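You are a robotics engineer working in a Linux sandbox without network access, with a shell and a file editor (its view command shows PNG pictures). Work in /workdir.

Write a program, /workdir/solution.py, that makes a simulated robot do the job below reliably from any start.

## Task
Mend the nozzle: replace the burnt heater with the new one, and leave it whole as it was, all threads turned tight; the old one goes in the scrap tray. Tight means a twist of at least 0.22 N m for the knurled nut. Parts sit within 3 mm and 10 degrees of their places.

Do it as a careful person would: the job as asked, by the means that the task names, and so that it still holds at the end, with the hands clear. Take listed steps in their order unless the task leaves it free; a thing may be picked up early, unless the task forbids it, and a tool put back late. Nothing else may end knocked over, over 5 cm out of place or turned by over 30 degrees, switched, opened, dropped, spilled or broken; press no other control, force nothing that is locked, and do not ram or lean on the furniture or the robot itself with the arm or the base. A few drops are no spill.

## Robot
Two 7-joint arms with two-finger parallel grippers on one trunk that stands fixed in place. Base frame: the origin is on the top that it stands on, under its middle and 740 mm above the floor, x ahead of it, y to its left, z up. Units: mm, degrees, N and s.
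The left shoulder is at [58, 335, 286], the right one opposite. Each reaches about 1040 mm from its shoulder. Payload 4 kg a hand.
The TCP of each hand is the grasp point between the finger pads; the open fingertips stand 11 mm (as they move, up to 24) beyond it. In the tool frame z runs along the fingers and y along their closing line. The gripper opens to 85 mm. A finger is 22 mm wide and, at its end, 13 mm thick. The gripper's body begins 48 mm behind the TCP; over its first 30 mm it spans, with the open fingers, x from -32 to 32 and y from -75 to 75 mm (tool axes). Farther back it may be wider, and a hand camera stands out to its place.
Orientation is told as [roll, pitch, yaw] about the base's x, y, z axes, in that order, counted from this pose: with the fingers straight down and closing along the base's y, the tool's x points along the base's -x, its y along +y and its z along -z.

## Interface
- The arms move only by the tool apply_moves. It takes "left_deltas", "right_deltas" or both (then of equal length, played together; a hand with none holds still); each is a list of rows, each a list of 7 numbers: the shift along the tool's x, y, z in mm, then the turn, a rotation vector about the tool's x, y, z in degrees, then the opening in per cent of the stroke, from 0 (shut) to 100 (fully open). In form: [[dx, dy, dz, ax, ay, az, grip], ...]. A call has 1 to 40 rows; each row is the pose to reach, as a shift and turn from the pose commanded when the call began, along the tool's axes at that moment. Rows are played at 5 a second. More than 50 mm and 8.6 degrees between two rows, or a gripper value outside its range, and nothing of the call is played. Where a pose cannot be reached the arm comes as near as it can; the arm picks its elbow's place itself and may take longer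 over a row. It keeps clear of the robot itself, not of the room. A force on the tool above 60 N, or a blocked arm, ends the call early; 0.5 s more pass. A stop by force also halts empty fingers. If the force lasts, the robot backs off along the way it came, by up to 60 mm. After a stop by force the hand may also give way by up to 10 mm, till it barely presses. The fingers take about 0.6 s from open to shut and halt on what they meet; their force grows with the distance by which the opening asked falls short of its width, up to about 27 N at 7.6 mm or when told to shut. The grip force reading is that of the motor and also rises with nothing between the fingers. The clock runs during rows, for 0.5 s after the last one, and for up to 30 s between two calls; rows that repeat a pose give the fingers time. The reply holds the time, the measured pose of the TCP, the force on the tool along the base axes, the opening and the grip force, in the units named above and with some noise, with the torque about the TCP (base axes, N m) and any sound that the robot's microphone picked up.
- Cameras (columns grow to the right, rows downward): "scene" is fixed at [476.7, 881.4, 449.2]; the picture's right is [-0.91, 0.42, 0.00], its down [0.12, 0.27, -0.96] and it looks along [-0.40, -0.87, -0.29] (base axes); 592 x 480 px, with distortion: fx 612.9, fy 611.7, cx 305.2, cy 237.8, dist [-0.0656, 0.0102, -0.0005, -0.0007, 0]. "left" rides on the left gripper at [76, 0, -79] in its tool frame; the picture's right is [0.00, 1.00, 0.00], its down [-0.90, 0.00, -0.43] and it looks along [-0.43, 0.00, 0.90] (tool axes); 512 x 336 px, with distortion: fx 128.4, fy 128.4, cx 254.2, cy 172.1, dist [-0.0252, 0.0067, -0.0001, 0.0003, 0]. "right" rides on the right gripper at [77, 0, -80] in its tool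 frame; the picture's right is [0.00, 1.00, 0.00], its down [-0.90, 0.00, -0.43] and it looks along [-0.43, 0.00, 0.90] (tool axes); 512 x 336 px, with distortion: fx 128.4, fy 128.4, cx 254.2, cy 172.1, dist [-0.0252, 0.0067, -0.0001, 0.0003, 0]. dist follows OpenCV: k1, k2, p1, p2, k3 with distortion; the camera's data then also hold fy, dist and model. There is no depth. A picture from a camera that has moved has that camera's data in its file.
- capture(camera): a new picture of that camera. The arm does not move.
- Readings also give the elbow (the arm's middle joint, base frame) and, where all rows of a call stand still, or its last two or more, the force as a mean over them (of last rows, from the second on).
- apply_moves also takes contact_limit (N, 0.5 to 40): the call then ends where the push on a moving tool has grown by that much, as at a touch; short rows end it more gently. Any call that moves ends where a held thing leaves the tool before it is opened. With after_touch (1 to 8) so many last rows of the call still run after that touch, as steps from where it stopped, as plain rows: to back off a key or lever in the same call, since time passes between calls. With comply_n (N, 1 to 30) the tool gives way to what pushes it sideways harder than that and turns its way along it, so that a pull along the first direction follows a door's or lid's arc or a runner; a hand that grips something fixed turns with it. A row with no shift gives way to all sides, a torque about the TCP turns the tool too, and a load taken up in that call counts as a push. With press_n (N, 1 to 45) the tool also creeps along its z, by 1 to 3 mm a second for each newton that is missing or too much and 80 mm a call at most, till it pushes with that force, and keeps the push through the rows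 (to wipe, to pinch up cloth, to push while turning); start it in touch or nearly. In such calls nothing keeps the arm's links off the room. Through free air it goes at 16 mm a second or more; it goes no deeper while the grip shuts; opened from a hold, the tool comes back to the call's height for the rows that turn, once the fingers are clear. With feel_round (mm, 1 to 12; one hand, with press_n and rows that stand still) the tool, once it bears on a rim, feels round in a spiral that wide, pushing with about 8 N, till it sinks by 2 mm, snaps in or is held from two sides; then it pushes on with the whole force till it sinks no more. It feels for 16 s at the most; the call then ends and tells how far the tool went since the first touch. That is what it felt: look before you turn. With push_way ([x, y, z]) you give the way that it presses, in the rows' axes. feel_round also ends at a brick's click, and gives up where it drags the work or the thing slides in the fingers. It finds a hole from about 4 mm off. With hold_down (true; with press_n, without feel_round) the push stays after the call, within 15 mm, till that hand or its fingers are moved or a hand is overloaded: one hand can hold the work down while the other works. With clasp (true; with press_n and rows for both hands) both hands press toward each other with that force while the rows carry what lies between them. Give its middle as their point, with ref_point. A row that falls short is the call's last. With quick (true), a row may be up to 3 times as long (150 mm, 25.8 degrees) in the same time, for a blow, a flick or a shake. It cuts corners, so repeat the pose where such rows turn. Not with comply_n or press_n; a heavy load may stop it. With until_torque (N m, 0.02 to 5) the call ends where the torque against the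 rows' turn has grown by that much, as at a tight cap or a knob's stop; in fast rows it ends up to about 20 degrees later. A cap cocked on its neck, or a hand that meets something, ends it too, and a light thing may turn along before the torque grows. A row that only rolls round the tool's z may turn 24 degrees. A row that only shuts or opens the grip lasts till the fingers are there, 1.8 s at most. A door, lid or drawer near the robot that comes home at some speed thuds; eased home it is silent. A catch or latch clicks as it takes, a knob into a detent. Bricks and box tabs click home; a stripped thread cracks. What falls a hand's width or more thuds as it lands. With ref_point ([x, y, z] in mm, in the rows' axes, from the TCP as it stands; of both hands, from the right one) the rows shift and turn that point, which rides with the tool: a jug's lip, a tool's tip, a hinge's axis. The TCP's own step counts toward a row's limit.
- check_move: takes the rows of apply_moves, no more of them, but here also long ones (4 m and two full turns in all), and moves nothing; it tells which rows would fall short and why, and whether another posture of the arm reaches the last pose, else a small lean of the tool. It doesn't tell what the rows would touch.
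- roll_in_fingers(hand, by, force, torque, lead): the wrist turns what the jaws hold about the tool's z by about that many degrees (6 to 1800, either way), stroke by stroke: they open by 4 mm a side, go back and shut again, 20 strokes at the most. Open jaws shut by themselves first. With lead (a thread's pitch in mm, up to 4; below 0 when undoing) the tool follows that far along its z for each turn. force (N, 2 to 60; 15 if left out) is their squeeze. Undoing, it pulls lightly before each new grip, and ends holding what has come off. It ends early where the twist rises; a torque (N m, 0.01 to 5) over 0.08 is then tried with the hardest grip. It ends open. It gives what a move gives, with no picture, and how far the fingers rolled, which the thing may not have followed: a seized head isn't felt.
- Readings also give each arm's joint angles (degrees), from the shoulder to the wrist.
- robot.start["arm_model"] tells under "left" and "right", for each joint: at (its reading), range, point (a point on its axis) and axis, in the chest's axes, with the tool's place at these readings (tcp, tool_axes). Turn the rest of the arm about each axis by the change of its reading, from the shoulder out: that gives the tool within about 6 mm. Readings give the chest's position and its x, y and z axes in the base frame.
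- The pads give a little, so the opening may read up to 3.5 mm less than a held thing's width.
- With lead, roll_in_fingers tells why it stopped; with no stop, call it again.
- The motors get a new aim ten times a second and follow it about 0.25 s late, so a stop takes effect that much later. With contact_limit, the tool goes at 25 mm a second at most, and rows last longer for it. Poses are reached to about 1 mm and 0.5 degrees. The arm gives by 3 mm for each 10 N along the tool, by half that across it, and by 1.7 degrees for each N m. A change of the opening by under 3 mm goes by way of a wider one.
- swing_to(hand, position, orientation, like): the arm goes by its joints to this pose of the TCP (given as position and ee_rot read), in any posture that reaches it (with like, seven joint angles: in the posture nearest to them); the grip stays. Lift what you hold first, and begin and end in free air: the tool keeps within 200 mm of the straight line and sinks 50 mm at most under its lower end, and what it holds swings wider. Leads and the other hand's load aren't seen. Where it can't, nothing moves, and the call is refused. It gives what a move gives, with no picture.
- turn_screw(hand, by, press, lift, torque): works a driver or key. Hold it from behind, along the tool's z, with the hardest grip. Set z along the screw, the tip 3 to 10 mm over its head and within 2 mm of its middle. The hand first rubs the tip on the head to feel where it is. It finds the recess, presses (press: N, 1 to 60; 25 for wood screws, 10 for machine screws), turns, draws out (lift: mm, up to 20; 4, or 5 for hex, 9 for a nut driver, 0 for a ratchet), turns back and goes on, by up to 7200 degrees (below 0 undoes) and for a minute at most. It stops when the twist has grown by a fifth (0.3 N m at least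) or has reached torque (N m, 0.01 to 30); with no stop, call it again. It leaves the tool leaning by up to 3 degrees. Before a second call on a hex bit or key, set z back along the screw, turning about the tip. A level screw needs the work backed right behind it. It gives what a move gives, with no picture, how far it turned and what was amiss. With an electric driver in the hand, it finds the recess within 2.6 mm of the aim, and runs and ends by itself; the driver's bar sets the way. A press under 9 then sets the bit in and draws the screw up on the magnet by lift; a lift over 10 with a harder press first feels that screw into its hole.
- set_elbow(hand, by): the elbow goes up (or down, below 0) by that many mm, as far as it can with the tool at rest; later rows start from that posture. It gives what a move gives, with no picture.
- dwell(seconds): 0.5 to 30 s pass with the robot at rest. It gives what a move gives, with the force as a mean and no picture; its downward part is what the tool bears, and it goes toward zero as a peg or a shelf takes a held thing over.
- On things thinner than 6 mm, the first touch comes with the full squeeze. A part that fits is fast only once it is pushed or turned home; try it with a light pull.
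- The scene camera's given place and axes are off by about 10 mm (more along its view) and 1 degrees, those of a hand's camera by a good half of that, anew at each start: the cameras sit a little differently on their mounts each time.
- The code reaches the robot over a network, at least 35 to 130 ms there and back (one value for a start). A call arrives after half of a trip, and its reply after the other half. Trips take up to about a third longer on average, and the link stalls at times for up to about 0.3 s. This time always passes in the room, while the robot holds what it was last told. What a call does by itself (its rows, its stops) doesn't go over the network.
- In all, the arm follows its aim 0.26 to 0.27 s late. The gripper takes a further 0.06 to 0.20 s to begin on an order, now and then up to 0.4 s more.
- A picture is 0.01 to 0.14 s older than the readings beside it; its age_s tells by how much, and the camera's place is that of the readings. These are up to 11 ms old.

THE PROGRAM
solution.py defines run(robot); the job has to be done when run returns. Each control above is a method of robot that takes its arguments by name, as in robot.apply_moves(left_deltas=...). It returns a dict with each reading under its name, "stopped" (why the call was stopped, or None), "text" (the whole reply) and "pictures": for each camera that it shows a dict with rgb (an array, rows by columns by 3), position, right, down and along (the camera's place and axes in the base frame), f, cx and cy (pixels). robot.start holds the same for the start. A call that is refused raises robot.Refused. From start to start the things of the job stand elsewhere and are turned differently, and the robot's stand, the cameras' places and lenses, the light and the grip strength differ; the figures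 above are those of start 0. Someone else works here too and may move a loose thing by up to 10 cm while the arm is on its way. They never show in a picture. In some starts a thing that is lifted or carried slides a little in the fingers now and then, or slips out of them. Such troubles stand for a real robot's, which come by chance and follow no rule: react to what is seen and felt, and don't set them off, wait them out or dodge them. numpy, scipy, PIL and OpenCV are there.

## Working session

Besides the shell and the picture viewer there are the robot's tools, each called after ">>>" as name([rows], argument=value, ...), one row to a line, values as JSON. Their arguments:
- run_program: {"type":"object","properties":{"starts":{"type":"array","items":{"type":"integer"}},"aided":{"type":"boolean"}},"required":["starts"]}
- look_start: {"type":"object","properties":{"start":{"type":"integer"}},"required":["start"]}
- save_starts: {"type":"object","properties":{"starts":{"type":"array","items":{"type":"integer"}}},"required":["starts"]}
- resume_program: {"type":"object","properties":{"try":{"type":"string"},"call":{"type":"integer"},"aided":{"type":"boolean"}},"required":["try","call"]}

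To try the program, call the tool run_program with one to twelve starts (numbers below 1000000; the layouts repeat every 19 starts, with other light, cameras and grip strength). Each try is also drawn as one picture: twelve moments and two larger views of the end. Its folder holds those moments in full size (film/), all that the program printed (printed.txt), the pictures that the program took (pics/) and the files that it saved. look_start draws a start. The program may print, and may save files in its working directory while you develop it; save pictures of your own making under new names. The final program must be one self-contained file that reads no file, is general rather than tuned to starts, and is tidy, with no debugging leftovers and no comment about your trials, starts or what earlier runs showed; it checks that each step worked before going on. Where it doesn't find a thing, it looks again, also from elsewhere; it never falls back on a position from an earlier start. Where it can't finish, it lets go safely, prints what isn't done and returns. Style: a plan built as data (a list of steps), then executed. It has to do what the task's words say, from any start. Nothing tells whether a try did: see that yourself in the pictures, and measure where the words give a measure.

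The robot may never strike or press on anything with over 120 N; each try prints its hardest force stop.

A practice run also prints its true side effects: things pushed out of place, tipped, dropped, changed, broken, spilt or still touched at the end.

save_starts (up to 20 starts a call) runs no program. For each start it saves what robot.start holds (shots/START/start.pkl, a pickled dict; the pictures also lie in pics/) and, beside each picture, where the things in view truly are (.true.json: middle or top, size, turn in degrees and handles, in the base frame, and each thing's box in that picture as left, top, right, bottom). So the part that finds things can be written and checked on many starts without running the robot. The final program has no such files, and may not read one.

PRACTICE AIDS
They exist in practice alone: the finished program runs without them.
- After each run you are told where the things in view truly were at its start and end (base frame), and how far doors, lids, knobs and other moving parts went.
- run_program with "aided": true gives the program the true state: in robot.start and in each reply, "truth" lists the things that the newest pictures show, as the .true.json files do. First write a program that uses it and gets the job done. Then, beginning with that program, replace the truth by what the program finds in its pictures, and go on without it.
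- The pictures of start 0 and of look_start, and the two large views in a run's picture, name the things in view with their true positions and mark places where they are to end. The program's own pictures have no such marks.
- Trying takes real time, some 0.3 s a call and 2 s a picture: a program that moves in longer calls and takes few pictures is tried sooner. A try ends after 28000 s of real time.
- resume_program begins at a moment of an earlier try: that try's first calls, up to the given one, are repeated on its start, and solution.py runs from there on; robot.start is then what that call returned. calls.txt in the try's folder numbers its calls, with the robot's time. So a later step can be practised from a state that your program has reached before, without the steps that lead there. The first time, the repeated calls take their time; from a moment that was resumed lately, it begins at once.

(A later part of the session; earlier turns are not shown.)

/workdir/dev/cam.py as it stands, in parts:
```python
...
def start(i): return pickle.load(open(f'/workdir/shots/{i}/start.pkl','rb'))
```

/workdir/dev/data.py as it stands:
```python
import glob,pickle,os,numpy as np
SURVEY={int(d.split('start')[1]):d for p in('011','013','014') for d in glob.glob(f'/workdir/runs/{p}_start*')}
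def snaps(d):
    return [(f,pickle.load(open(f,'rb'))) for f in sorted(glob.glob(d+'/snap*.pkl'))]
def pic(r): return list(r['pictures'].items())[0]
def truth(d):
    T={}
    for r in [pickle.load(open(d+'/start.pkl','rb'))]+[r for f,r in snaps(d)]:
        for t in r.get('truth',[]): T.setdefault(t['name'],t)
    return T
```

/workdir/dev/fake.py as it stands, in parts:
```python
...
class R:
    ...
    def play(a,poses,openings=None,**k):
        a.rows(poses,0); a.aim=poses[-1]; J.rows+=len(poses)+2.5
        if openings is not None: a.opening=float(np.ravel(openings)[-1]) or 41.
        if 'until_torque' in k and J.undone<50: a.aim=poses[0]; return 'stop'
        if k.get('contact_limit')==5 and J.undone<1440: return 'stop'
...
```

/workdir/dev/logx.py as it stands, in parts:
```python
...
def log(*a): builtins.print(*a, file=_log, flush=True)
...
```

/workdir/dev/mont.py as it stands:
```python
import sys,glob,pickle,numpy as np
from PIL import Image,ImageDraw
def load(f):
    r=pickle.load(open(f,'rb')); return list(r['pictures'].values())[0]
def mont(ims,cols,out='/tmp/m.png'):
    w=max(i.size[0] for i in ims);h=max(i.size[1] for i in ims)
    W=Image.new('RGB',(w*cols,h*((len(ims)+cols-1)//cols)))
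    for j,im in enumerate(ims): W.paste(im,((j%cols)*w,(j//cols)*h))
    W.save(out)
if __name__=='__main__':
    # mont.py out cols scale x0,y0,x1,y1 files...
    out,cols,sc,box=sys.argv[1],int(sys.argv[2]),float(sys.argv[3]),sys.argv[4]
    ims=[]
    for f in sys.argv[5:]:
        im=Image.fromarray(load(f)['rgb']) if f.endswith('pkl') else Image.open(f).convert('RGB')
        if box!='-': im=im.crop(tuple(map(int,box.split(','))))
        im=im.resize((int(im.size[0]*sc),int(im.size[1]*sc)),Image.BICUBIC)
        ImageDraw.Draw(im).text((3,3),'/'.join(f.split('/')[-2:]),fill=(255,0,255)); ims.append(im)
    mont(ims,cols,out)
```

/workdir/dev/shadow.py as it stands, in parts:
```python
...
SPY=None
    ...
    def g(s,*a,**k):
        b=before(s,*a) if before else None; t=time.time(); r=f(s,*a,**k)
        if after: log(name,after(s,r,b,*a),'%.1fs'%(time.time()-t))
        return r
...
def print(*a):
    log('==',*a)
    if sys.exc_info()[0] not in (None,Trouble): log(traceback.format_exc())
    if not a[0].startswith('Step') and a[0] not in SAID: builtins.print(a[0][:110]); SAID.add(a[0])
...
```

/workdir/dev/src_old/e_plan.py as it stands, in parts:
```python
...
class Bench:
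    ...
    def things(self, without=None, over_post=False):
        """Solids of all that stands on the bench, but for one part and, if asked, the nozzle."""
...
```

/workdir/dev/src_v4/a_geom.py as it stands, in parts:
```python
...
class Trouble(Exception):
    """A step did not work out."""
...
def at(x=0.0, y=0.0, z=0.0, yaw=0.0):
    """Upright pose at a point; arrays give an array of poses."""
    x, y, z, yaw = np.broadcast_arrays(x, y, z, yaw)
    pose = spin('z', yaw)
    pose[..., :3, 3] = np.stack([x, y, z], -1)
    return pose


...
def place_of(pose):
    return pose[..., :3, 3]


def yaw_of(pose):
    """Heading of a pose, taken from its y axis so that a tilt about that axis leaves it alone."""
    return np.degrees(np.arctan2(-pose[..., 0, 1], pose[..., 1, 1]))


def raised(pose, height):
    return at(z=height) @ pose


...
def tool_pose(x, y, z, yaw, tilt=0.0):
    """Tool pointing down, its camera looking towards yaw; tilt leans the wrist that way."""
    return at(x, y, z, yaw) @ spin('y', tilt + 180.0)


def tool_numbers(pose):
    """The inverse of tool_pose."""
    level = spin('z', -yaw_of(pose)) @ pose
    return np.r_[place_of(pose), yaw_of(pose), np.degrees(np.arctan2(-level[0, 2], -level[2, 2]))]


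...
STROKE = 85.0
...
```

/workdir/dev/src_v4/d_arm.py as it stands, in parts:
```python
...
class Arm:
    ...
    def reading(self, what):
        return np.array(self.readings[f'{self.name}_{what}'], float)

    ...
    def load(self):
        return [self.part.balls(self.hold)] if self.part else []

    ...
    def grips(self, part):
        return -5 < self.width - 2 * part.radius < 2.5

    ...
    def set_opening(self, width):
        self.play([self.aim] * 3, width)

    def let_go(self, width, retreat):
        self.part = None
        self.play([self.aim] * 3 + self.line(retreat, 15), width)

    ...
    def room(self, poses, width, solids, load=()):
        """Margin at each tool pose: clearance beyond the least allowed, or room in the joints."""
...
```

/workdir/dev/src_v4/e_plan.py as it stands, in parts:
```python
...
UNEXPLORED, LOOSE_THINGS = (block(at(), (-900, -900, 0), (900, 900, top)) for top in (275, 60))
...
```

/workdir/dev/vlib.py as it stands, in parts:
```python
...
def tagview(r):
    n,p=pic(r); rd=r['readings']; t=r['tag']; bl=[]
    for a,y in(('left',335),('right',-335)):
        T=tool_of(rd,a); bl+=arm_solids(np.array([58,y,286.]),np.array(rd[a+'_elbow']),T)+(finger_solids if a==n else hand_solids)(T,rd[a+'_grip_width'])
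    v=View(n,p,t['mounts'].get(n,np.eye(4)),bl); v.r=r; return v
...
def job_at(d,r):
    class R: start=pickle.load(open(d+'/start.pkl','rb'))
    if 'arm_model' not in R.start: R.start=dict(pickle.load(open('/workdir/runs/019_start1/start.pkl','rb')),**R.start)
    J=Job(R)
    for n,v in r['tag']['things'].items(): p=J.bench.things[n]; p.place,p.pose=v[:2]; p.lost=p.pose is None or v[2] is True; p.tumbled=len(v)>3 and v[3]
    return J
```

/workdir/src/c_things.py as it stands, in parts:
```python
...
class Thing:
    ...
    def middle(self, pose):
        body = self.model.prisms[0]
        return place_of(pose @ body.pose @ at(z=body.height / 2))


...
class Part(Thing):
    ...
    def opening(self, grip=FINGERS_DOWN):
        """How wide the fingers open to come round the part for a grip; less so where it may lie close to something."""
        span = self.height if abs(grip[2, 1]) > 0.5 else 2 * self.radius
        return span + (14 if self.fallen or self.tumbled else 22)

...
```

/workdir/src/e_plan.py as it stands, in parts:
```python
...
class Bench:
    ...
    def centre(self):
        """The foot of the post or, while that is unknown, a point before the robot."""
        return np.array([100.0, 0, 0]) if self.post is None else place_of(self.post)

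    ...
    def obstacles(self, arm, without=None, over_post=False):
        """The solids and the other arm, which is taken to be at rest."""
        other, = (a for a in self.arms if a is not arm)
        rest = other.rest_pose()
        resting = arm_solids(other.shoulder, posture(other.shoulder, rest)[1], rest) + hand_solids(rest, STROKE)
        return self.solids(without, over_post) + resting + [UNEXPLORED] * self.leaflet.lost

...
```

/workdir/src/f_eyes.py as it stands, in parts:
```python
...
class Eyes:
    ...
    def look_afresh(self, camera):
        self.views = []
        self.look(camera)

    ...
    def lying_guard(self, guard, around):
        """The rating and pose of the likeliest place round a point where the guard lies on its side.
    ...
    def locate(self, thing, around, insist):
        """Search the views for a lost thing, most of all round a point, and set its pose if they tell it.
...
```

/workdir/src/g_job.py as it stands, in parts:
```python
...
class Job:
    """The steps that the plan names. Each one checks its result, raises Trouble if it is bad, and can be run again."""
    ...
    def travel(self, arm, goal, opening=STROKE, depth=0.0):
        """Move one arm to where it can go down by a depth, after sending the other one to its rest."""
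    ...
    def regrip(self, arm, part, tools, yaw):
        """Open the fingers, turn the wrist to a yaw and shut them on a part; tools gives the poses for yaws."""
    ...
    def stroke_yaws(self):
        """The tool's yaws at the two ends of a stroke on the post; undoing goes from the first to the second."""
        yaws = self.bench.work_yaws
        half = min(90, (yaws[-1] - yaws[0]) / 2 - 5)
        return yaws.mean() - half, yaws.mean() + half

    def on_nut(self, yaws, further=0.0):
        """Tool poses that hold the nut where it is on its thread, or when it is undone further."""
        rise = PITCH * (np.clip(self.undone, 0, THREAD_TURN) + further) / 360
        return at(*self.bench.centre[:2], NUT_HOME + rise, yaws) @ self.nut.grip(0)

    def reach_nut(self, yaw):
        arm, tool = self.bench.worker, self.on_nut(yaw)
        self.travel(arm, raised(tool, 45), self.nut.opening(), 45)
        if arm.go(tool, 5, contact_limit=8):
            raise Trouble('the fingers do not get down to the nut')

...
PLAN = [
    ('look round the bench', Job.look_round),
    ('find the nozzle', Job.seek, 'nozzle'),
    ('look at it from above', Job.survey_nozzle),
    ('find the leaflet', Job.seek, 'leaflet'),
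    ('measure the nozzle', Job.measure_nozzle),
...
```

```bash
cd /workdir && pkill -f dev/drops.py; cat dev/shadow.py dev/logx.py dev/mkresume.py dev/vlib.py dev/build.sh dev/lg.sh; cat dev/vt.py; ls runs | tail -30
```

```text
TN={'nut':'knurled nut','ring':'clamp ring','guard':'heat guard','burnt heater':'burnt heater','new heater':'heater','scrap tray':'scrap tray','leaflet':'leaflet','nozzle':'knurled nut'}
SPY=None
np.set_printoptions(suppress=True,precision=1,linewidth=200)
def true_pose(t,th):
    if th.name=='scrap tray': return at(*t.get('top',t.get('centre'))[:2],0,t['yaw'])
    if th.name=='leaflet': return at(*t['centre'][:2],0,t['yaw'])@at(0,-96.5,0)
    if th.name=='nozzle': return at(*t['centre'][:2],0,t['yaw']-90)
    return at(*t['centre'],t['yaw']-90)@at(-11.5*(th.key=='plug'),0,-th.height/2)
def err(th,pose):
    t=SPY.truth.get(TN[th.name])
    if pose is None or t is None: return f'{th.name} pose={None if pose is None else np.r_[place_of(pose),yaw_of(pose)]} truth={t}'
    if 20<t.get('tilt',0) or pose[2,2]<0.8: return f'{th.name} FALLEN mid={th.middle(pose)} axis={pose[:3,2].round(2).tolist()} truth={t}'
    P=true_pose(t,th); return f'{th.name} at {place_of(pose)} err {place_of(pose-P)} yaw {wrap(yaw_of(pose)-yaw_of(P)):.1f} tilt {np.degrees(np.arccos(min(pose[2,2],1))):.1f}/{t.get("tilt")}'
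def hook(cls,name,after=None,before=None):
    f=getattr(cls,name)
    def g(s,*a,**k):
        b=before(s,*a) if before else None; t=time.time(); r=f(s,*a,**k)
        if after: log(name,after(s,r,b,*a),'%.1fs'%(time.time()-t))
        return r
    setattr(cls,name,g)
_rating=rating; RAT=[]
def rating(*a):
    r=_rating(*a); RAT.append(round(float(r),2)); return r
def rats():
    r=list(RAT); RAT.clear(); return r
def tag(s,cam):
    B=s.bench; SPY.tag=dict(things={n:(p.place,p.pose,p.lost,getattr(p,'tumbled',0)) for n,p in B.things.items()},mounts=dict(s.mounts),hold={a.name:(a.part.name,a.hold) for a in B.arms if a.part},fresh=not s.views,why=[f.function for f in inspect.stack()[2:6]])
import inspect,sys,traceback
hook(Eyes,'look',before=tag)
hook(Eyes,'locate',lambda s,r,b,th,*a:f'{(th.name+' lost') if th.lost else err(th,th.pose)} {th.place} glimpse={r} {rats()}')
hook(Eyes,'confirm',lambda s,r,b,th:f'{r} {err(th,th.pose)} moved {place_of(th.pose-b)} {rats()}',lambda s,th:th.pose)
hook(Eyes,'measure_nozzle',lambda s,r,b,c:f"{err(s.bench.things['nozzle'],s.bench.post)}")
hook(Eyes,'calibrate',lambda s,r,b,c,*a:f"{c} mount {step_between(np.eye(4),s.mounts.get(c,np.eye(4)))} {rats()}")
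hook(Eyes,'check_hold',lambda s,r,b,a:f'{err(a.part,a.pose@a.hold)} change {step_between(b,a.hold)} {rats()}',lambda s,a:a.hold.copy())
hook(Eyes,'with_plug',lambda s,r,b,p,*pose:f'{r[1]} {err(p,r[0])}')
hook(Eyes,'lying_guard',lambda s,r,b,p,a:f'{r[0]:.2f} mid {p.middle(r[1])} axis {r[1][:3,2].round(2).tolist()}')
hook(Job,'feel_for_fork',lambda *a:'ok')
hook(Job,'feel_for_slot',lambda *a:'ok')
hook(Job,'turn_to_stop',lambda s,r,b,a,seat,d:f'{d:.0f} {r} above {(a.pose@a.hold)[2,3]-seat[2,3]:.1f}')
hook(Job,'lower',lambda s,r,b,a,g:f'{a.part.name} above {r:.1f}')
hook(Job,'stroke',lambda s,r,b,*a:f'undone {s.undone:.0f} {bool(r)}')
hook(Bench,'choose_worker',lambda s,r,b:f'{s.worker.name} {s.work_yaws[[0,-1]]}')
for n in('next_move','move_from_hand'): hook(Bench,n,lambda s,r,b,*a:f'{r.arm.name} {r.place} score {r.score:.0f} put {tool_numbers(r.goal@r.grip)}')
def print(*a):
    log('==',*a)
    if sys.exc_info()[0] not in (None,Trouble): log(traceback.format_exc())
    if not a[0].startswith('Step') and a[0] not in SAID: builtins.print(a[0][:110]); SAID.add(a[0])
SAID=set(); RESUME=None; STEP=[0]; STATES=open('states.pkl','wb')
def getstate(J):
    B=J.bench
    return dict(call=SPY.calls,step=STEP[0],things={n:(p.place,p.pose,p.lost,getattr(p,'tumbled',0),getattr(p,'seated',0)) for n,p in B.things.items()},mounts=J.eyes.mounts,worker=B.worker and B.worker.name,yaws=B.work_yaws,nut=J.undone,arms={a.name:(a.aim,a.opening,a.part and a.part.name,a.hold) for a in J.arms})
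def setstate(J,S):
    B=J.bench
    for n,v in S['things'].items(): p=B.things[n]; p.place,p.pose,p.lost,p.tumbled,p.seated=(*v,v[0]=='post')[:5]
    J.eyes.mounts=S['mounts']; B.work_yaws=S['yaws']; J.undone=S['nut']
    for a in J.arms:
        if a.name==S['worker']: B.worker=a
        if a.name in S['arms']: a.aim,a.opening,n,a.hold=S['arms'][a.name]; a.part=B.things.get(n)
def prelude(J): pass
_init=Job.__init__
def init(J,robot):
    _init(J,robot); SPY.onstate=lambda:(pickle.dump(getstate(J),STATES),STATES.flush())
    if RESUME: setstate(J,RESUME); SPY.calls=RESUME['call']; J.recover(); prelude(J)
Job.__init__=init
_attempt=attempt
def attempt(job,step,arguments,tries):
    k=[i for i,p in enumerate(PLAN) if p[1] is step and list(p[2:])==list(arguments)][0]; STEP[0]=k
    if RESUME and k<RESUME['step']: return True
    return _attempt(job,step,arguments,tries)
_run=run
def run(robot):
    global SPY
    if RESUME:
        for k,v in RESUME['start'].items(): robot.start.setdefault(k,v)
    SPY=Spy(robot)
    try: _run(SPY)
    except SystemExit: pass
    except Exception:
        log(traceback.format_exc()); builtins.print(traceback.format_exc()[-400:])


# ================= dev only
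import builtins, pickle, time
_log = open('log.txt', 'w')
def log(*a): builtins.print(*a, file=_log, flush=True)
class Spy:
    """wraps the robot: logs calls, saves pictures with the truth"""
    def __init__(s, robot):
        s.r = robot; s.start = robot.start; s.Refused = robot.Refused; s.n = 0; s.t0 = time.time(); s.last = dict(robot.start); s.calls = 0; s.truth = {}
        s.note(robot.start)
        pickle.dump(robot.start, open('start.pkl', 'wb'))
    def note(s, r):
        for t in r.get('truth', []):
            if 'centre' in t or t['name']=='scrap tray':
                o = s.truth.get(t['name']); s.truth[t['name']] = t
    def __getattr__(s, name):
        def f(**kw):
            t = time.time()
            if 'onstate' in s.__dict__: s.onstate()
            try: r = getattr(s.r, name)(**kw)
            except s.Refused as e:
                s.calls += 1
                log('   #%d REFUSED' % s.calls, name, str(e)[:300]); raise
            s.calls += 1; s.note(r)
            if name == 'capture':
                pickle.dump(dict(r, readings={k: v for k, v in s.last.items() if k not in ('pictures', 'text', 'truth', 'arm_model')}, known=dict(s.truth), tag=getattr(s, 'tag', None) if 'tag' in s.__dict__ else None), open('snap%03d_%s.pkl' % (s.n, kw['camera']), 'wb'))
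                log('   #%d snap%03d_%s' % (s.calls, s.n, kw['camera'])); s.n += 1
            elif name == 'check_move':
                if 'fall short' in r['text']: log('   #%d check' % s.calls, r['text'][r['text'].find('('):][:70])
            else:
                s.last.update(r)
                h = kw.get('hand') or [k[:-7] for k in kw if k.endswith('_deltas')][0]
                ex = {k: v for k, v in r.items() if not k.startswith(('left', 'right', 'chest')) and k not in ('text', 'truth', 'pictures', 'stopped', 'time_s') and not k.startswith('stopped')}
                log(('   #%d %s %s t%.0f/%.0f p%s r%s F%s T%.2f w%.1f q%s %s %s' % (s.calls, name[:5], h[0], r['time_s'], time.time() - s.t0, r[h + '_position'], r[h + '_ee_rot'], r.get(h + '_mean force', r[h + '_wrist_force']), r[h + '_wrist_torque'][2], r[h + '_grip_width'], [round(q) for q in r[h + '_joint angles']], (r['stopped'] or '').replace('stopped in row', 'STOP').replace('; the commanded pose is now the measured one', '').replace(' (left hand)', '').replace(' (right hand)', '').replace('the force on the tool changed by as much as was asked; the commanded pose now lies on the row\'s line, as far along as the tool got', 'touch'), ex or '')).replace(',', ''))
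            return r
        return f
# mkresume.py run_dir call  -> dev/res.py (append to the shadow build)
import sys,pickle,base64,glob,os,numpy as np
d,call=sys.argv[1],int(sys.argv[2]); S=None
if os.path.exists(d+'/states.pkl'):
    f=open(d+'/states.pkl','rb')
    try:
        while True:
            s=pickle.load(f)
            if s['call']==call: S=s
    except EOFError: pass
else:
    t=pickle.load(open(sorted(glob.glob(d+'/snap*.pkl'))[-1],'rb'))['tag']; th={n:(v[0],v[1],False,False) for n,v in t['things'].items()}; th['new heater']=('bench',th['new heater'][1],True,True)
    S=dict(call=call,step=11,things=th,mounts=t['mounts'],worker='left',yaws=np.arange(330,591,10.),nut=1470.,arms={})
st=pickle.load(open(d+'/start.pkl','rb')); S['start']={k:v for k,v in st.items() if k not in('pictures','text','truth')}
open('/workdir/dev/res.py','w').write("import base64\nRESUME=pickle.loads(base64.b64decode(%r))\n"%base64.b64encode(pickle.dumps(S)).decode()); print('step',S['step'])
import sys,time; sys.path.insert(0,'/workdir/dev')
from data import *
from mont import mont
from PIL import Image,ImageDraw
import os
for n in('a_geom','b_vision','c_things','d_arm','e_plan','f_eyes','g_job'):
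    if os.path.exists(f'/workdir/src/{n}.py'): exec(compile(open(f'/workdir/src/{n}.py').read(),n,'exec'))
np.set_printoptions(suppress=True,precision=2,linewidth=200)
def tool_of(rd,n):
    P=at(*rd[n+'_position']); P[:3,:3]=Rotation.from_euler('xyz',rd[n+'_ee_rot'],degrees=True).as_matrix(); return P@FINGERS_DOWN
def fingers(tool,w):
    tip=fingertip(w); out=[block(tool,(-32,-70,-80),(32,70,-48))]
    for s in(0,180): out+=[block(tool@spin('z',s),(-13,w/2-1,tip-45),(13,w/2+15,tip+2)),block(tool@spin('z',s),(-21,w/2+3,-60),(21,w/2+35,tip-36))]
    return out
def mkview(r,mount=np.eye(4)):
    n,p=pic(r); rd=r['readings']; bl=[]
    if n!='scene': bl=fingers(tool_of(rd,n),rd[n+'_grip_width'])
    v=View(n,p,mount,bl); v.r=r; return v
def draw(M,pose,view,solids=[],half=45,sc=4,text=''):
    model=M.prisms; frame=view.frame; solids=solids+placed(M.hiding,pose)+MAST
    T=np.linalg.inv(frame)@pose; u,v,_=view.pixels(carry(T@model[-1].pose,[(0,0,model[-1].height/2)])); 
    u2,v2,_=view.pixels(carry(T@model[0].pose,[(0,0,model[0].height/2)])); x0,y0=int((u[0]+u2[0])/2-half),int((v[0]+v2[0])/2-half)
    im=Image.fromarray(view.picture['rgb']).crop((x0,y0,x0+2*half,y0+2*half)).resize((2*half*sc,)*2,Image.BICUBIC); d=ImageDraw.Draw(im)
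    for pr in model:
        Tc=T@pr.pose; e=place_of(np.linalg.inv(Tc))[None]; P,o,k=edges(pr,e); ok=k[0]>0
        if solids: ok&=in_sight(place_of(frame),carry(pose@pr.pose,P[0]),solids+view.blockers)
        u,v,_=view.pixels(carry(Tc,P[0]))
        for a,b,kk in zip(u[ok],v[ok],k[0][ok]):
            a,b=(a+.5-x0)*sc,(b+.5-y0)*sc; d.ellipse([a-1.2,b-1.2,a+1.2,b+1.2],fill=(0,255,0) if kk==1 else (0,255,255))
    d.text((2,2),text,fill=(255,0,255)); return im
def true_post(T):
    n=T['knurled nut']; return at(*n['centre'][:2],0,n['yaw']-90)
def tagview(r):
    n,p=pic(r); rd=r['readings']; t=r['tag']; bl=[]
    for a,y in(('left',335),('right',-335)):
        T=tool_of(rd,a); bl+=arm_solids(np.array([58,y,286.]),np.array(rd[a+'_elbow']),T)+(finger_solids if a==n else hand_solids)(T,rd[a+'_grip_width'])
    v=View(n,p,t['mounts'].get(n,np.eye(4)),bl); v.r=r; return v
TN={'nut':'knurled nut','ring':'clamp ring','guard':'heat guard','burnt heater':'burnt heater','new heater':'heater','scrap tray':'scrap tray','leaflet':'leaflet','nozzle':'knurled nut'}
def tpose(t,th): return at(*t['centre'],t['yaw']-90)@at(-11.5*(th.key=='plug'),0,-th.height/2)
def crop_at(v,p,half=40,size=300,text=''):
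    u,w,_=v.pixels(carry(np.linalg.inv(v.frame),[p])); x0,y0=int(u[0]-half),int(w[0]-half)
    im=Image.fromarray(v.picture['rgb']).crop((x0,y0,x0+2*half,y0+2*half)).resize((size,size),Image.BICUBIC); ImageDraw.Draw(im).text((2,2),text,fill=(255,0,255)); return im
def job_at(d,r):
    class R: start=pickle.load(open(d+'/start.pkl','rb'))
    if 'arm_model' not in R.start: R.start=dict(pickle.load(open('/workdir/runs/019_start1/start.pkl','rb')),**R.start)
    J=Job(R)
    for n,v in r['tag']['things'].items(): p=J.bench.things[n]; p.place,p.pose=v[:2]; p.lost=p.pose is None or v[2] is True; p.tumbled=len(v)>3 and v[3]
    return J
#!/bin/bash
# build.sh final|shadow [extra dev files]
cd /workdir
case $1 in
final) cat src/*.py > solution.py;;
shadow) cat src/*.py dev/logx.py dev/shadow.py ${@:2} > solution.py;;
esac
python -c "import ast;ast.parse(open('solution.py').read())"
#!/bin/bash
# lg.sh run [width]: the log without plain moves
grep -vE '^   #[0-9]+ (apply|swing)[^S]*$' /workdir/runs/$1*/log.txt | sed -E "s/'name': '[a-z ]*', //; s/'size': [^]]*\], //; s/, 'foot_top_z[^}]*//; s/  +/ /g" | cut -c1-${2:-210}
exec(open('/workdir/dev/vlib.py').read())
O=at()
NOZ=Model([box_prism((-50,-60,0),(50,60,12),'blue'),round_prism(25.8,110,118.6,'red',36)],[drum(O,29,12,50),drum(O,25.5,50,118),drum(O,18.5,119,135),drum(O,11,135,152),block(O,(-44,-14,44),(44,14,70))])
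TR=Model([box_prism((-75,-60,0),(75,60,30),'red')],[])
LB=spin('x',90-28)
LF=Model([box_prism((65,18,0),(188,125,0),'blue',LB),box_prism((-210,0,0),(210,297,0),'white',LB,9)],[])
HT=Model([round_prism(20.5,0,50,'yellow'),round_prism(15.5,50,50,'',16)],[])
ROB=MAST+pedestal(np.array([58,335,286.]))+pedestal(np.array([58,-335,286.]))
def prep(s):
    S=snaps(SURVEY[s]); V=[mkview(r) for f,r in S]; k=[v.camera for v in V].index('scene'); T=truth(SURVEY[s]); P=true_post(T)
    r,F=find(NOZ,at(yaw=np.arange(0,180,15)),V[:k+1],ROB,np.zeros(3),600)
    W=V[k+1:]; F,m=fit(NOZ,F,W,ROB,(6,6,0,0,0,3),F,(3.5,3.5,3.5,.4,.4,.4))
    for v in V:
        if v.camera==W[0].camera: v.frame=v.frame@m
    return V,W,T,P,F,r,m
def load(s):
    S=snaps(SURVEY[s]); V=[mkview(r) for f,r in S]; k=[v.camera for v in V].index('scene'); T=truth(SURVEY[s]); P=true_post(T); F,m=pickle.load(open(f'/tmp/cal{s}.pkl','rb')); W=V[k+1:]
    for v in V:
        if v.camera==W[0].camera: v.frame=v.frame@m
    if abs(step_between(P,F)[5])>90: F=F@at(yaw=180)
    return V,W,T,F
FORK=Model([box_prism((26,-13,44),(42,13,66),'')],NOZ.hiding[:4])
PL=Model([box_prism((23,-8,3),(37,8,19),'white',count=4)],[drum(O,20.5,0,50)])
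def scan(M,P,views,sol,th,bc=0.5,step=4):
    ys=np.arange(0,360,step); R=np.array([sum(match(M,(P@at(yaw=y))[None],v,sol,1.5,bc) for v in views)[:,0] for y in ys])
    ev=R[:,0]-th*R[:,1]; k=np.argmax(ev); far=np.abs(wrap(ys-ys[k]))>30
    return ys[k],ev[k],ev[far].max(),R[k]
024_start31
024_start33
024_start35
025_start8
026_start1
026_start27
026_start33
026_start37
027_start21
027_start30
027_start33
027_start46
028_start101
028_start102
028_start104
028_start105
029_start200
029_start201
029_start202
029_start203
029_start204
029_start205
029_start206
029_start207
029_start208
029_start209
029_start210
029_start211
030_start207
031_start200
```

```bash
cd /workdir && export OMP_NUM_THREADS=1 && cat > dev/t.py <<'EOF'
exec(open('/workdir/dev/vlib.py').read())
import glob
d='/workdir/runs/029_start205'
fs=sorted(glob.glob(d+'/snap*.pkl'))
R=[pickle.load(open(f,'rb')) for f in fs]
print(len(R))
i0=[i for i,r in enumerate(R) if r['tag']['things']['guard'][2] and i>10][0]
print(i0)
J=job_at(d,R[i0]); g=J.bench.things['guard']; g.pose=R[i0]['tag']['things']['guard'][1]; print(place_of(g.pose))
P0=g.pose
_r=rating
for i in range(i0,min(i0+12,len(R))):
    v=tagview(R[i]); J.eyes.views=J.eyes.views[-13:]+[v]
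    g.lost=True; g.pose=P0; g.tumbled=True
    t=time.time()
    gr,p=J.eyes.lying_guard(g,place_of(P0)*(1,1,0))
    gl=J.eyes.locate(g,place_of(P0)*(1,1,0),False)
    print(i,place_of(v.frame),'lying',round(gr,2),g.middle(p),p[:3,2],'glimpse',gl,g.lost,round(time.time()-t,1))
EOF
python dev/t.py
```

```text
95
11Traceback (most recent call last):
  File "/workdir/dev/t.py", line 9, in <module>
    J=job_at(d,R[i0]); g=J.bench.things['guard']; g.pose=R[i0]['tag']['things']['guard'][1]; print(place_of(g.pose))
                                                                                                   ~~~~~~~~^^^^^^^^
  File "a_geom", line 58, in place_of
TypeError: 'NoneType' object is not subscriptable
```

```bash
cd /workdir && export OMP_NUM_THREADS=1 && sed -i 's/and i>10\]/and i>20]/' dev/t.py && python dev/t.py
```

```text
95
24
[118.5  -99.51 165.8 ]
24 [186.6  -56.73 306.82] lying 0.75 [39.64 92.03 26.  ] [ 0.98 -0.17  0.  ] glimpse [39.64 92.03 26.  ] True 3.3
25 [ -22.28 -185.14  308.46] lying 0.75 [39.65 92.02 26.  ] [ 0.98 -0.17  0.  ] glimpse [39.65 92.02 26.  ] True 5.0
26 [ 178.35 -253.26  308.56] lying 0.74 [39.68 91.82 26.  ] [ 0.99 -0.17  0.  ] glimpse [39.68 91.82 26.  ] True 7.1
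27 [ 47.24 -61.65 341.39] lying 0.92 [38.97 91.05 26.  ] [ 0.98 -0.18  0.  ] glimpse [38.97 91.05 26.  ] True 7.6
28 [  85.28 -194.71  307.23] lying 0.92 [38.73 90.64 26.  ] [ 0.99 -0.15  0.  ] glimpse [38.73 90.64 26.  ] True 8.8
29 [-207.94   99.39  307.98] lying 0.96 [38.7  91.47 26.  ] [ 0.98 -0.21  0.  ] glimpse [38.7  91.47 26.  ] True 9.2
30 [ 182.96 -148.32  340.87] lying 0.84 [38.75 91.56 26.  ] [ 0.98 -0.21  0.  ] glimpse [38.75 91.56 26.  ] True 9.9
31 [235.95 110.65 254.96] lying 0.75 [39.03 91.89 26.  ] [ 0.98 -0.2   0.  ] glimpse [39.03 91.89 26.  ] True 10.2
32 [  51.41 -142.39  340.55] lying 0.63 [39.04 91.92 26.  ] [ 0.98 -0.2   0.  ] glimpse [39.04 91.92 26.  ] True 11.2
33 [  68.49 -103.36  307.22] lying 0.63 [38.65 91.68 26.  ] [ 0.98 -0.2   0.  ] glimpse [38.65 91.68 26.  ] True 12.1
34 [-111.03  158.53  308.45] lying 0.86 [38.38 91.55 26.  ] [ 0.98 -0.19  0.  ] glimpse [38.38 91.55 26.  ] True 12.3
35 [ 286.81 -346.06  339.15] lying 0.87 [38.38 91.55 26.  ] [ 0.98 -0.19  0.  ] glimpse [38.38 91.55 26.  ] True 12.9
```

```bash
cd /workdir && cp -r src dev/src_v5 && python dev/mkresume.py runs/029_start205 146 && bash dev/build.sh shadow dev/res.py && sed -n 140,150p runs/029_start205/calls.txt | cut -c1-200
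```

```text
step 12
140 330.7 s capture
141 332.1 s apply_moves
142 335.7 s apply_moves
143 337.1 s apply_moves
144 339.3 s apply_moves
145 339.4 s check_move
146 342.3 s apply_moves
147 344.1 s apply_moves
148 344.2 s capture
149 346.6 s check_move
150 352.4 s apply_moves
```

>>> resume_program(try="029_start205", call=146, aided=true)

```text
start 205: the program ran to its end; ended at 356 s after 4 calls; force stops 0; side effects: none; picture: runs/032_start205/film.png
truly, at the start (base frame, mm): heater middle [32.0, -197.0, 25.0], turned -70.0 degrees; heat guard middle [120.0, -100.0, 80.0], turned -90.0 degrees; clamp ring middle [120.0, -100.0, 115.0], turned -90.0 degrees; knurled nut middle [120.0, -100.0, 126.0], turned -90.0 degrees; burnt heater middle [108.0, -100.0, 75.0], turned -90.0 degrees; scrap tray top [100.0, 180.0, 4.0], turned -93.0 degrees; leaflet middle [343.0, -181.0, 133.0], turned -72.0 degrees
truly, at the end (base frame, mm): heater middle [108.0, -100.0, 75.0], turned -90.0 degrees; heat guard middle [127.0, 46.0, 30.0], turned 75.0 degrees; clamp ring middle [203.0, -316.0, 5.0], turned -90.0 degrees; knurled nut middle [156.0, -219.0, 8.0], turned 125.0 degrees; burnt heater middle [89.0, 187.0, 29.0], turned -91.0 degrees; scrap tray top [99.0, 194.0, 4.0], turned -90.0 degrees
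Trouble: 'int' object has no attribute 'max'.
Not done: refit the heat guard; refit the clamp ring; screw the nut on tight; take the hands away.
```

```bash
cd /workdir && head -60 runs/032_start205/log.txt | cut -c1-250; grep -n "#14[0-9]" runs/029_start205/log.txt | cut -c1-250
```

```text
   #147 apply l t343/1 p[119.1 -100.8 229.8] r[-0.3 0.3 -150.4] F[-0.07 0.01 0.03] T-0.01 w72.2 q[110 24 40 96 -17 67 -95]  {'head pan tilt': [0.8 71.8]}
== Step 1: look round the bench.
== Step 2: find the nozzle.
== Step 3: look at it from above.
== Step 4: find the leaflet.
== Step 5: measure the nozzle.
== Step 6: find the scrap tray.
== Step 7: find the new heater.
== Step 8: unscrew the nut and set it aside.
== Step 9: set the clamp ring aside.
== Step 10: set the heat guard aside.
== Step 11: put the burnt heater in the scrap tray.
== Step 12: fit the new heater.
== Step 13: refit the heat guard.
== Trouble: 'int' object has no attribute 'max'.
Traceback (most recent call last):
  File "solution.py", line 1599, in attempt
    step(job, *arguments)
    ~~~~^^^^^^^^^^^^^^^^^
  File "solution.py", line 1374, in bring
    self.seek(thing.name)
    ~~~~~~~~~^^^^^^^^^^^^
  File "solution.py", line 1335, in seek
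    glimpse = self.eyes.locate(thing, around, glimpses > 4)
  File "solution.py", line 1670, in g
    b=before(s,*a) if before else None; t=time.time(); r=f(s,*a,**k)
                                                         ~^^^^^^^^^^
  File "solution.py", line 1185, in locate
    grade, pose = find(thing.model, thing.stances, self.views, solids, bench.floor, *region)
                  ~~~~^^^^^^^^^^^^^^^^^^^^^^^^^^^^^^^^^^^^^^^^^^^^^^^^^^^^^^^^^^^^^^^^^^^^^^
  File "solution.py", line 431, in find
    guesses.append((totals.max(), poses[np.argmax(totals)]))
                    ^^^^^^^^^^
AttributeError: 'int' object has no attribute 'max'

== Trouble: 'int' object has no attribute 'max'.
Traceback (most recent call last):
  File "solution.py", line 1599, in attempt
    step(job, *arguments)
    ~~~~^^^^^^^^^^^^^^^^^
  File "solution.py", line 1374, in bring
    self.seek(thing.name)
    ~~~~~~~~~^^^^^^^^^^^^
  File "solution.py", line 1335, in seek
    glimpse = self.eyes.locate(thing, around, glimpses > 4)
  File "solution.py", line 1670, in g
    b=before(s,*a) if before else None; t=time.time(); r=f(s,*a,**k)
                                                         ~^^^^^^^^^^
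  File "solution.py", line 1185, in locate
    grade, pose = find(thing.model, thing.stances, self.views, solids, bench.floor, *region)
                  ~~~~^^^^^^^^^^^^^^^^^^^^^^^^^^^^^^^^^^^^^^^^^^^^^^^^^^^^^^^^^^^^^^^^^^^^^^
  File "solution.py", line 431, in find
    guesses.append((totals.max(), poses[np.argmax(totals)]))
                    ^^^^^^^^^^
AttributeError: 'int' object has no attribute 'max'

== Trouble: 'int' object has no attribute 'max'.
Traceback (most recent call last):
  File "solution.py", line 1599, in attempt
    step(job, *arguments)
184:   #140 snap023_left
186:   #141 apply l t332/602 p[134.2 20.8 129.1] r[-0.1 0.0 -150.2] F[0.1 -0.7 1.1] T-0.04 w73.7 q[107 20 39 126 -19 40 -85]  {'head pan tilt': [0.8 71.8]}
187:   #142 apply l t336/606 p[134.2 21.2 59.4] r[-0.1 0.1 -150.2] F[0.3 0.6 0.7] T-0.01 w73.7 q[98 29 28 130 -31 27 -74]  {'head pan tilt': [0.8 71.8]}
188:   #143 apply l t337/608 p[134.2 21.2 59.5] r[-0.1 0.1 -150.2] F[-0.21 -0.1 0.13] T0.00 w51.9 q[98 29 28 130 -31 27 -74]  {'head pan tilt': [0.8 71.8]}
189:   #144 apply l t339/613 p[133.0 20.6 129.5] r[-0.1 0.0 -150.2] F[-0.6 -0.5 -1.2] T-0.03 w51.9 q[108 20 40 126 -20 40 -84]  {'head pan tilt': [0.8 71.8]}
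190:   #146 apply l t342/619 p[118.8 -99.7 225.3] r[-0.3 0.4 -150.2] F[0.4 -1.2 0.3] T-0.02 w0.3 q[110 25 41 96 -17 66 -95] STOP 11: the held thing left the tool {'head pan tilt': [0.8 71.8] 'heard': 'thud'}
192:   #147 apply l t344/621 p[118.8 -99.7 225.2] r[-0.3 0.4 -150.2] F[-0.07 -0.03 -0.05] T0.00 w71.6 q[110 25 41 96 -17 66 -95]  {'head pan tilt': [0.8 71.8]}
193:   #148 snap024_left
```

```bash
cd /workdir && cat > dev/chaos.py <<'EOF'

# ---- practice only: let go of parts on purpose. DROPS: name -> list of (tilt, height of the part's middle)
DROPS=globals().get('DROPS',{}); CH={}
def prelude(J):
    J.eyes.look_afresh(J.bench.worker.name)
_put=Job.put
def put(J,move):
    arm,part=move.arm,move.arm.part
    rng=CH.setdefault('rng',np.random.default_rng(int(abs(SPY.start['chest position'][0]*1000+J.bench.centre[0]*100))+globals().get('SEED',0)))
    if DROPS.get(part.name) and not part.fallen and not (part.tumbled and move.place=='bench' and CH.get('skip',1)):
        tilt,height=DROPS[part.name].pop(0)
        spots=J.bench.spots(part,'bench')[:20]
        for k in range(200):
            spot=spots[rng.integers(len(spots))][0]
            tool=tool_pose(*place_of(spot)[:2],height,rng.uniform(0,360),tilt)
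            tool=at(*(place_of(tool)-part.middle(tool@arm.hold)))@tool
            if arm.room(tool,STROKE,J.bench.obstacles(arm)+[LOOSE_THINGS],arm.load)>8:
                try: J.travel(arm,tool)
                except Trouble as t:
                    if not arm.grips(part): raise
                    continue
                log('CHAOS drop',part.name,tool_numbers(tool))
                arm.play([arm.aim]*4,STROKE); arm.play([raised(arm.aim,30),raised(arm.aim,60)],STROKE); arm.set_opening(0)
                raise Trouble('chaos drop of the '+part.name)
        log('CHAOS no room')
    return _put(J,move)
Job.put=put
EOF
cat > dev/p5.py <<'EOF'
DROPS={'guard':[(70,100)],'ring':[(70,150)],'nut':[(70,150)]}
EOF
bash dev/build.sh shadow dev/res.py dev/p5.py dev/chaos.py
```

```text
(no output)
```

>>> resume_program(try="029_start205", call=146, aided=true)

```text
start 205: the program ran to its end; ended at 583 s after 93 calls; force stops 0; side effects: none; picture: runs/033_start205/film.png
truly, at the start (base frame, mm): heater middle [32.0, -197.0, 25.0], turned -70.0 degrees; heat guard middle [120.0, -100.0, 80.0], turned -90.0 degrees; clamp ring middle [120.0, -100.0, 115.0], turned -90.0 degrees; knurled nut middle [120.0, -100.0, 126.0], turned -90.0 degrees; burnt heater middle [108.0, -100.0, 75.0], turned -90.0 degrees; scrap tray top [100.0, 180.0, 4.0], turned -93.0 degrees; leaflet middle [343.0, -181.0, 133.0], turned -72.0 degrees
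truly, at the end (base frame, mm): heater middle [109.0, -100.0, 75.0], turned -89.0 degrees; heat guard middle [122.0, -100.0, 80.0], turned -88.0 degrees; clamp ring middle [120.0, -99.0, 114.0], turned 114.0 degrees; knurled nut middle [120.0, -100.0, 126.0], turned 112.0 degrees; burnt heater middle [89.0, 182.0, 29.0], turned -92.0 degrees
Trouble: chaos drop of the ring.
The nozzle is mended.
```

```bash
cd /workdir; bash dev/lg.sh 033 230
```

```text
 #148 snap000_left
== Step 1: look round the bench.
== Step 2: find the nozzle.
== Step 3: look at it from above.
== Step 4: find the leaflet.
== Step 5: measure the nozzle.
== Step 6: find the scrap tray.
== Step 7: find the new heater.
== Step 8: unscrew the nut and set it aside.
== Step 9: set the clamp ring aside.
== Step 10: set the heat guard aside.
== Step 11: put the burnt heater in the scrap tray.
== Step 12: fit the new heater.
== Step 13: refit the heat guard.
lying_guard 0.23 mid [-84.3 -61.5 26. ] axis [0.73, -0.69, 0.0] 1.7s
locate guard lost hand glimpse=[120.1 -99.2 83.9] [0.19, 0.2, 0.25, 0.63] 2.7s
 #151 snap001_left
lying_guard 0.27 mid [ 267. -245.3 26. ] axis [-0.84, -0.55, 0.0] 1.9s
locate guard at [120.1 -99.2 51.5] err [1.1 1.8 1.5] yaw -1.4 tilt 0.0/0 post glimpse=[120.1 -99.2 80.9] [0.31, 0.32, 0.2, 0.56] 3.9s
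next_move left post score 25 put [120.1 -99.2 109. 110.2 0. ] 0.0s
CHAOS no room
 #160 snap002_left
check_hold guard at [ 121.5 -100.3 162.3] err [-0.5 0.7 1.3] yaw -2.7 tilt 0.4/0 change [ 0. 0. 0. 0. -0. -0.] [0.3, 0.4] 1.4s
 #162 apply l t379/51 p[121.4 -100.0 109.7] r[0.3 0.2 109.7] F[0.4 0.6 1.4] T0.04 w50.8 q[90 31 13 106 -10 44 -2] STOP 27: touch {'head pan tilt': [0.8 71.8]}
lower guard above 1.7 9.2s
== Step 14: refit the clamp ring.
next_move left post score 25 put [120.1 -99.2 132.4 150. -0. ] 0.1s
 #166 snap003_left
confirm True ring at [ 204. -316.9 0. ] err [ 1. -0.9 -0.5] yaw -0.2 tilt 0.0/0 moved [ 0.2 -1.4 0. ] [0.55] 0.2s
CHAOS drop ring [ 29.2 -184.7 156.4 -6. 70. ]
== Trouble: chaos drop of the ring.
 #177 snap004_left
locate ring lost hand glimpse=[ -25.4 -178. 3.9] [0.57, 0.57, 0.31] 1.6s
 #180 snap005_left
locate ring lost hand glimpse=[ -25.3 -177.7 3.9] [0.58, 0.58, 0.34] 3.1s
 #183 snap006_left
locate ring at [ -25.2 -178.1 0. ] err [-0.2 -0.1 -0.5] yaw -19.3 tilt 0.0/0 bench glimpse=[ -25.2 -178.1 3.9] [0.61, 0.61, 0.26] 4.3s
next_move left post score 22 put [120.1 -99.2 132.4 -0. -0. ] 0.1s
 #186 snap007_left
confirm True ring at [ -25.8 -177.6 0. ] err [-0.8 0.4 -0.5] yaw -19.3 tilt 0.0/0 moved [-0.5 0.5 0. ] [0.55] 0.1s
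 #193 snap008_left
check_hold ring at [119.2 -98.8 164. ] err [-0.8 0.2 0.5] yaw -19.3 tilt 0.3/0 change [0. 0. 0. 0. 0. 0.] [0.66, 0.66] 1.6s
 #195 apply l t451/136 p[119.3 -99.4 132.2] r[-0.4 0.0 0.0] F[-0.1 0.9 1.0] T0.05 w51.6 q[54 36 -43 103 30 52 70] STOP 16: touch {'head pan tilt': [0.8 71.8]}
lower ring above 0.1 5.4s
== Step 15: screw the nut on tight.
next_move left post score 25 put [120.1 -99.2 149.8 110. -0. ] 0.1s
 #199 snap009_left
confirm True nut at [ 156.4 -219.9 0. ] err [ 0.4 -0.9 -0.5] yaw 5.0 tilt 0.0/0 moved [-1. -1.4 0. ] [0.48] 0.1s
CHAOS no room
 #206 snap010_left
check_hold nut at [119.4 -99.9 163.3] err [ 0.4 -0.9 -0.2] yaw 5.0 tilt 0.1/0 change [ 0. 0. 0. 0. -0. -0.] [0.41, 0.46] 1.6s
 #208 apply l t473/164 p[119.0 -98.3 159.0] r[0.0 0.1 110.0] F[0.0 0.9 0.3] T-0.05 w35.4 q[70 28 -18 102 10 52 -22] STOP 9: touch {'head pan tilt': [0.8 71.8]}
lower nut above 9.8 3.4s
 #209 apply l t477/171 p[120.0 -99.7 149.1] r[0.0 0.4 110.0] F[0.3 0.02 2.81] T-0.01 w35.4 q[70 28 -17 102 11 50 -22] STOP 3: it sank and bears again or is held from two sides {'the left tool went since the first touch': [0.8 -1.6
 #210 apply l t478/173 p[120.0 -99.8 149.1] r[-0.1 0.1 110.0] F[0.3 0.4 0.4] T0.04 w35.4 q[70 28 -17 102 11 51 -22] STOP 4: touch {'head pan tilt': [0.8 71.8]}
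lower nut above -0.1 1.8s
stroke undone 1290 False 7.6s
stroke undone 1110 False 11.1s
stroke undone 930 False 10.2s
stroke undone 750 False 10.3s
stroke undone 569 False 10.3s
stroke undone 389 False 12.6s
stroke undone 209 False 13.1s
stroke undone 32 False 24.4s
 #232 apply l t562/288 p[120.2 -99.9 143.1] r[-0.1 0.0 -175.2] F[-1.2 -0.3 1.6] T0.14 w36.0 q[121 39 61 104 -39 61 -50] STOP 3: the torque grew by the amount asked {'head pan tilt': [0.8 71.8]}
stroke undone 27 True 9.8s
 #234 apply l t566/295 p[121.2 -99.8 144.3] r[0.2 0.2 -172.7] F[1.5 -0.5 -0.2] T-0.18 w35.4 q[121 39 61 105 -39 61 -52] STOP 4: the torque grew by the amount asked {'head pan tilt': [0.8 71.8]}
stroke undone 24 True 6.7s
== Step 16: take the hands away.
== The nozzle is mended.
```

```bash
cd /workdir && python - <<'EOF'
import re
s=open('dev/chaos.py').read()
s=s.replace("tool=tool_pose(*place_of(spot)[:2],height,rng.uniform(0,360),tilt)","tool=tool_pose(*place_of(spot)[:2],height+0.5*k,rng.uniform(0,360),tilt)")
open('dev/chaos.py','w').write(s)
EOF
cat > dev/tq.py <<'EOF'

_screw=Job.screw_on
def torque_check(J):
    _screw(J)
    arm=J.bench.worker; first,last=J.stroke_yaws(); J.reach_nut(last); J.eyes.look_afresh(arm.name); log('TQ before',SPY.truth['knurled nut'])
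    J.regrip(arm,J.nut,J.on_nut,last)
    for k in range(0,24):
        arm.play([J.on_nut(last-0.5*k)]*4); J.eyes.look_afresh(arm.name); T=arm.reading('wrist_torque')[2]
        log('TQ',k*0.5,'tool',round(float(yaw_of(arm.pose)),1),'T',T,'nut',SPY.truth['knurled nut']['yaw'])
        if abs(T)>0.55: break
    arm.let_go(J.nut.opening(),raised(arm.aim,45))
PLAN[-2]=(PLAN[-2][0],torque_check)
EOF
cat > dev/p5.py <<'EOF'
DROPS={'guard':[(70,100)],'nut':[(70,150)]}
EOF
bash dev/build.sh shadow dev/res.py dev/p5.py dev/chaos.py dev/tq.py
```

```text
(no output)
```

>>> resume_program(try="029_start205", call=146, aided=true)

```text
start 205: the program ran to its end; ended at 640 s after 73 calls; force stops 0; side effects: none; picture: runs/034_start205/film.png
truly, at the start (base frame, mm): heater middle [32.0, -197.0, 25.0], turned -70.0 degrees; heat guard middle [120.0, -100.0, 80.0], turned -90.0 degrees; clamp ring middle [120.0, -100.0, 115.0], turned -90.0 degrees; knurled nut middle [120.0, -100.0, 126.0], turned -90.0 degrees; burnt heater middle [108.0, -100.0, 75.0], turned -90.0 degrees; scrap tray top [100.0, 180.0, 4.0], turned -93.0 degrees; leaflet middle [343.0, -181.0, 133.0], turned -72.0 degrees
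truly, at the end (base frame, mm): heater middle [109.0, -100.0, 75.0], turned -89.0 degrees; heat guard middle [155.0, -265.0, 33.0], turned 3.0 degrees; clamp ring middle [203.0, -316.0, 5.0], turned -90.0 degrees; knurled nut middle [157.0, -217.0, 8.0], turned 126.0 degrees; burnt heater middle [89.0, 182.0, 29.0], turned -92.0 degrees
Trouble: chaos drop of the guard.
Trouble: the guard is not where it was.
Trouble: no arm has room to stand the guard up.
Not done: refit the heat guard; refit the clamp ring; screw the nut on tight; take the hands away.
```

```bash
cd /workdir; bash dev/lg.sh 034 260 | grep -v "== Step" | head -90
```

```text
 #148 snap000_left
lying_guard 0.23 mid [-77.8 -55.4 26. ] axis [0.8, -0.6, 0.0] 1.5s
locate guard lost hand glimpse=[120.1 -99.2 83.9] [0.19, 0.2, 0.25, 0.63] 2.5s
 #151 snap001_left
lying_guard 0.28 mid [ 266.9 -245.7 26. ] axis [-0.84, -0.55, 0.0] 2.2s
locate guard at [120.1 -99.2 51.5] err [1.1 1.8 1.5] yaw -1.4 tilt 0.0/0 post glimpse=[120.1 -99.2 80.9] [0.31, 0.2, 0.33, 0.55] 4.2s
next_move left post score 25 put [120.1 -99.2 109. 110.2 0. ] 0.0s
CHAOS drop guard [ 37.2 -119.9 183.2 -19.6 70. ]
== Trouble: chaos drop of the guard.
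 #164 snap002_left
lying_guard 0.06 mid [ 62.5 -31.2 38. ] axis [0.77, 0.63, 0.0] 1.4s
locate guard lost hand glimpse=None [0.24, 0.26, 0.08] 2.5s
 #167 snap003_left
lying_guard 0.19 mid [187.2 -43.9 26. ] axis [0.9, 0.44, 0.0] 3.7s
locate guard lost hand glimpse=None [0.26, 0.26, 0.26] 5.9s
 #170 snap004_left
lying_guard 0.26 mid [ 155.3 -270. 26. ] axis [0.31, 0.95, 0.0] 3.0s
locate guard lost hand glimpse=None [0.25, 0.23, 0.23] 7.1s
 #173 snap005_left
lying_guard 0.48 mid [ 154.1 -268.8 26. ] axis [0.3, 0.95, 0.0] 3.0s
locate guard lost hand glimpse=[ 154.1 -268.8 26. ] [0.19, 0.17, 0.29] 7.2s
 #176 snap006_left
lying_guard 0.93 mid [ 153.5 -269. 26. ] axis [0.31, 0.95, 0.0] 3.1s
locate guard FALLEN mid=[ 153.5 -269. 26. ] axis=[0.31, 0.95, 0.0] truth={'centre': [155.0, -265.0, 33.0], 'yaw': 3.0, 'tilt': 75} bench glimpse=[ 153.5 -269. 26. ] [0.22, 0.22, 0.2] 7.4s
next_move right bench score 6 put [ 132.5 20.7 59. -160. -0. ] 2.7s
next_move right bench score -13 put [ 9.9 175.6 56.5 -10. 45. ] 4.7s
 #182 snap007_right
calibrate right mount [0. 0. 0. 0. 0. 0.] [0.31] 0.4s
confirm False guard FALLEN mid=[ 153.5 -269. 26. ] axis=[0.31, 0.95, 0.0] truth={'centre': [155.0, -265.0, 33.0], 'yaw': 3.0, 'tilt': 75} moved [0. 0. 0.] [] 0.4s
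== Trouble: the guard is not where it was.
lying_guard 0.57 mid [ 226.3 -222.4 26. ] axis [0.78, 0.63, 0.0] 1.8s
locate guard lost bench glimpse=[ 226.3 -222.4 26. ] [0.31, 0.28, 0.32] 3.0s
 #188 snap008_left
lying_guard 0.38 mid [ 164.7 -273. 26. ] axis [0.37, 0.93, 0.0] 2.1s
locate guard lost bench glimpse=None [0.23, 0.23, 0.23] 4.2s
 #191 snap009_left
lying_guard 0.39 mid [ 162.9 -272.9 26. ] axis [0.29, 0.96, 0.0] 2.4s
locate guard lost bench glimpse=None [0.23, 0.21, 0.23] 5.4s
 #195 snap010_left
lying_guard 0.38 mid [ 164.5 -273.3 26. ] axis [0.24, 0.97, 0.0] 2.6s
locate guard lost bench glimpse=None [0.24, 0.23, 0.2] 6.1s
 #199 snap011_left
lying_guard 0.42 mid [ 168. -274. 26.] axis [0.32, 0.95, 0.0] 4.7s
locate guard FALLEN mid=[ 168. -274. 26.] axis=[0.32, 0.95, 0.0] truth={'centre': [155.0, -265.0, 33.0], 'yaw': 3.0, 'tilt': 75} bench glimpse=[ 168. -274. 26.] [0.16, 0.25, 0.18] 9.1s
next_move right bench score 6 put [ 132.5 20.7 59. -160. -0. ] 3.0s
next_move right bench score -24 put [ -22. 141.2 53.9 -180. 60. ] 5.3s
 #201 apply l t564/291 p[575.9 123.9 358.5] r[-1.7 -2.4 70.3] F[-0.2 -0.3 0.5] T-0.02 w85.4 q[21 34 -5 50 5 94 85] STOP 26: the arm was blocked (hand on something outside) {'head pan tilt': [0.8 71.8] 'stops so far': 1}
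 #206 snap012_right
calibrate right mount [0. 0. 0. 0. 0. 0.] [0.34] 0.7s
confirm False guard FALLEN mid=[ 168. -274. 26.] axis=[0.32, 0.95, 0.0] truth={'centre': [155.0, -265.0, 33.0], 'yaw': 3.0, 'tilt': 75} moved [0. 0. 0.] [] 0.7s
== Trouble: the guard is not where it was.
lying_guard 0.70 mid [ 247.8 -246.3 26. ] axis [1.0, 0.1, 0.0] 2.0s
locate guard lost bench glimpse=[ 247.8 -246.3 26. ] [0.28, 0.28, 0.23] 3.7s
 #212 set_e l t606/331 p[248.6 -247.2 126.4] r[0.0 0.0 49.9] F[-0.1 0.6 0.8] T0.00 w65.4 q[64 50 -16 64 13 68 50] {'head pan tilt': [0.8 71.8] 'stops so far': 1}
 #213 snap013_left
lying_guard 0.38 mid [ 220. -169.9 26. ] axis [0.75, 0.67, 0.0] 1.9s
locate guard lost bench glimpse=None [0.23, 0.25, 0.19] 4.4s
 #216 snap014_left
lying_guard 0.43 mid [ 248.7 -243.3 26. ] axis [1.0, 0.03, 0.0] 2.6s
locate guard FALLEN mid=[ 248.7 -243.3 26. ] axis=[1.0, 0.03, 0.0] truth={'centre': [155.0, -265.0, 33.0], 'yaw': 3.0, 'tilt': 75} bench glimpse=[ 248.7 -243.3 26. ] [0.25, 0.25, 0.27] 6.3s
== Trouble: no arm has room to stand the guard up.
== Trouble: no arm has room to stand the guard up.
== Trouble: no arm has room to stand the guard up.
== Trouble: no arm has room to stand the guard up.
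== Trouble: no arm has room to stand the guard up.
== Trouble: no arm has room to stand the guard up.
== Trouble: no arm has room to stand the guard up.
== Trouble: no arm has room to stand the guard up.
== Trouble: no arm has room to stand the guard up.
== Trouble: no arm has room to stand the guard up.
== Trouble: no arm has room to stand the guard up.
== Trouble: no arm has room to stand the guard up.
== Trouble: no arm has room to stand the guard up.
== Not done: refit the heat guard; refit the clamp ring; screw the nut on tight; take the hands away.
```

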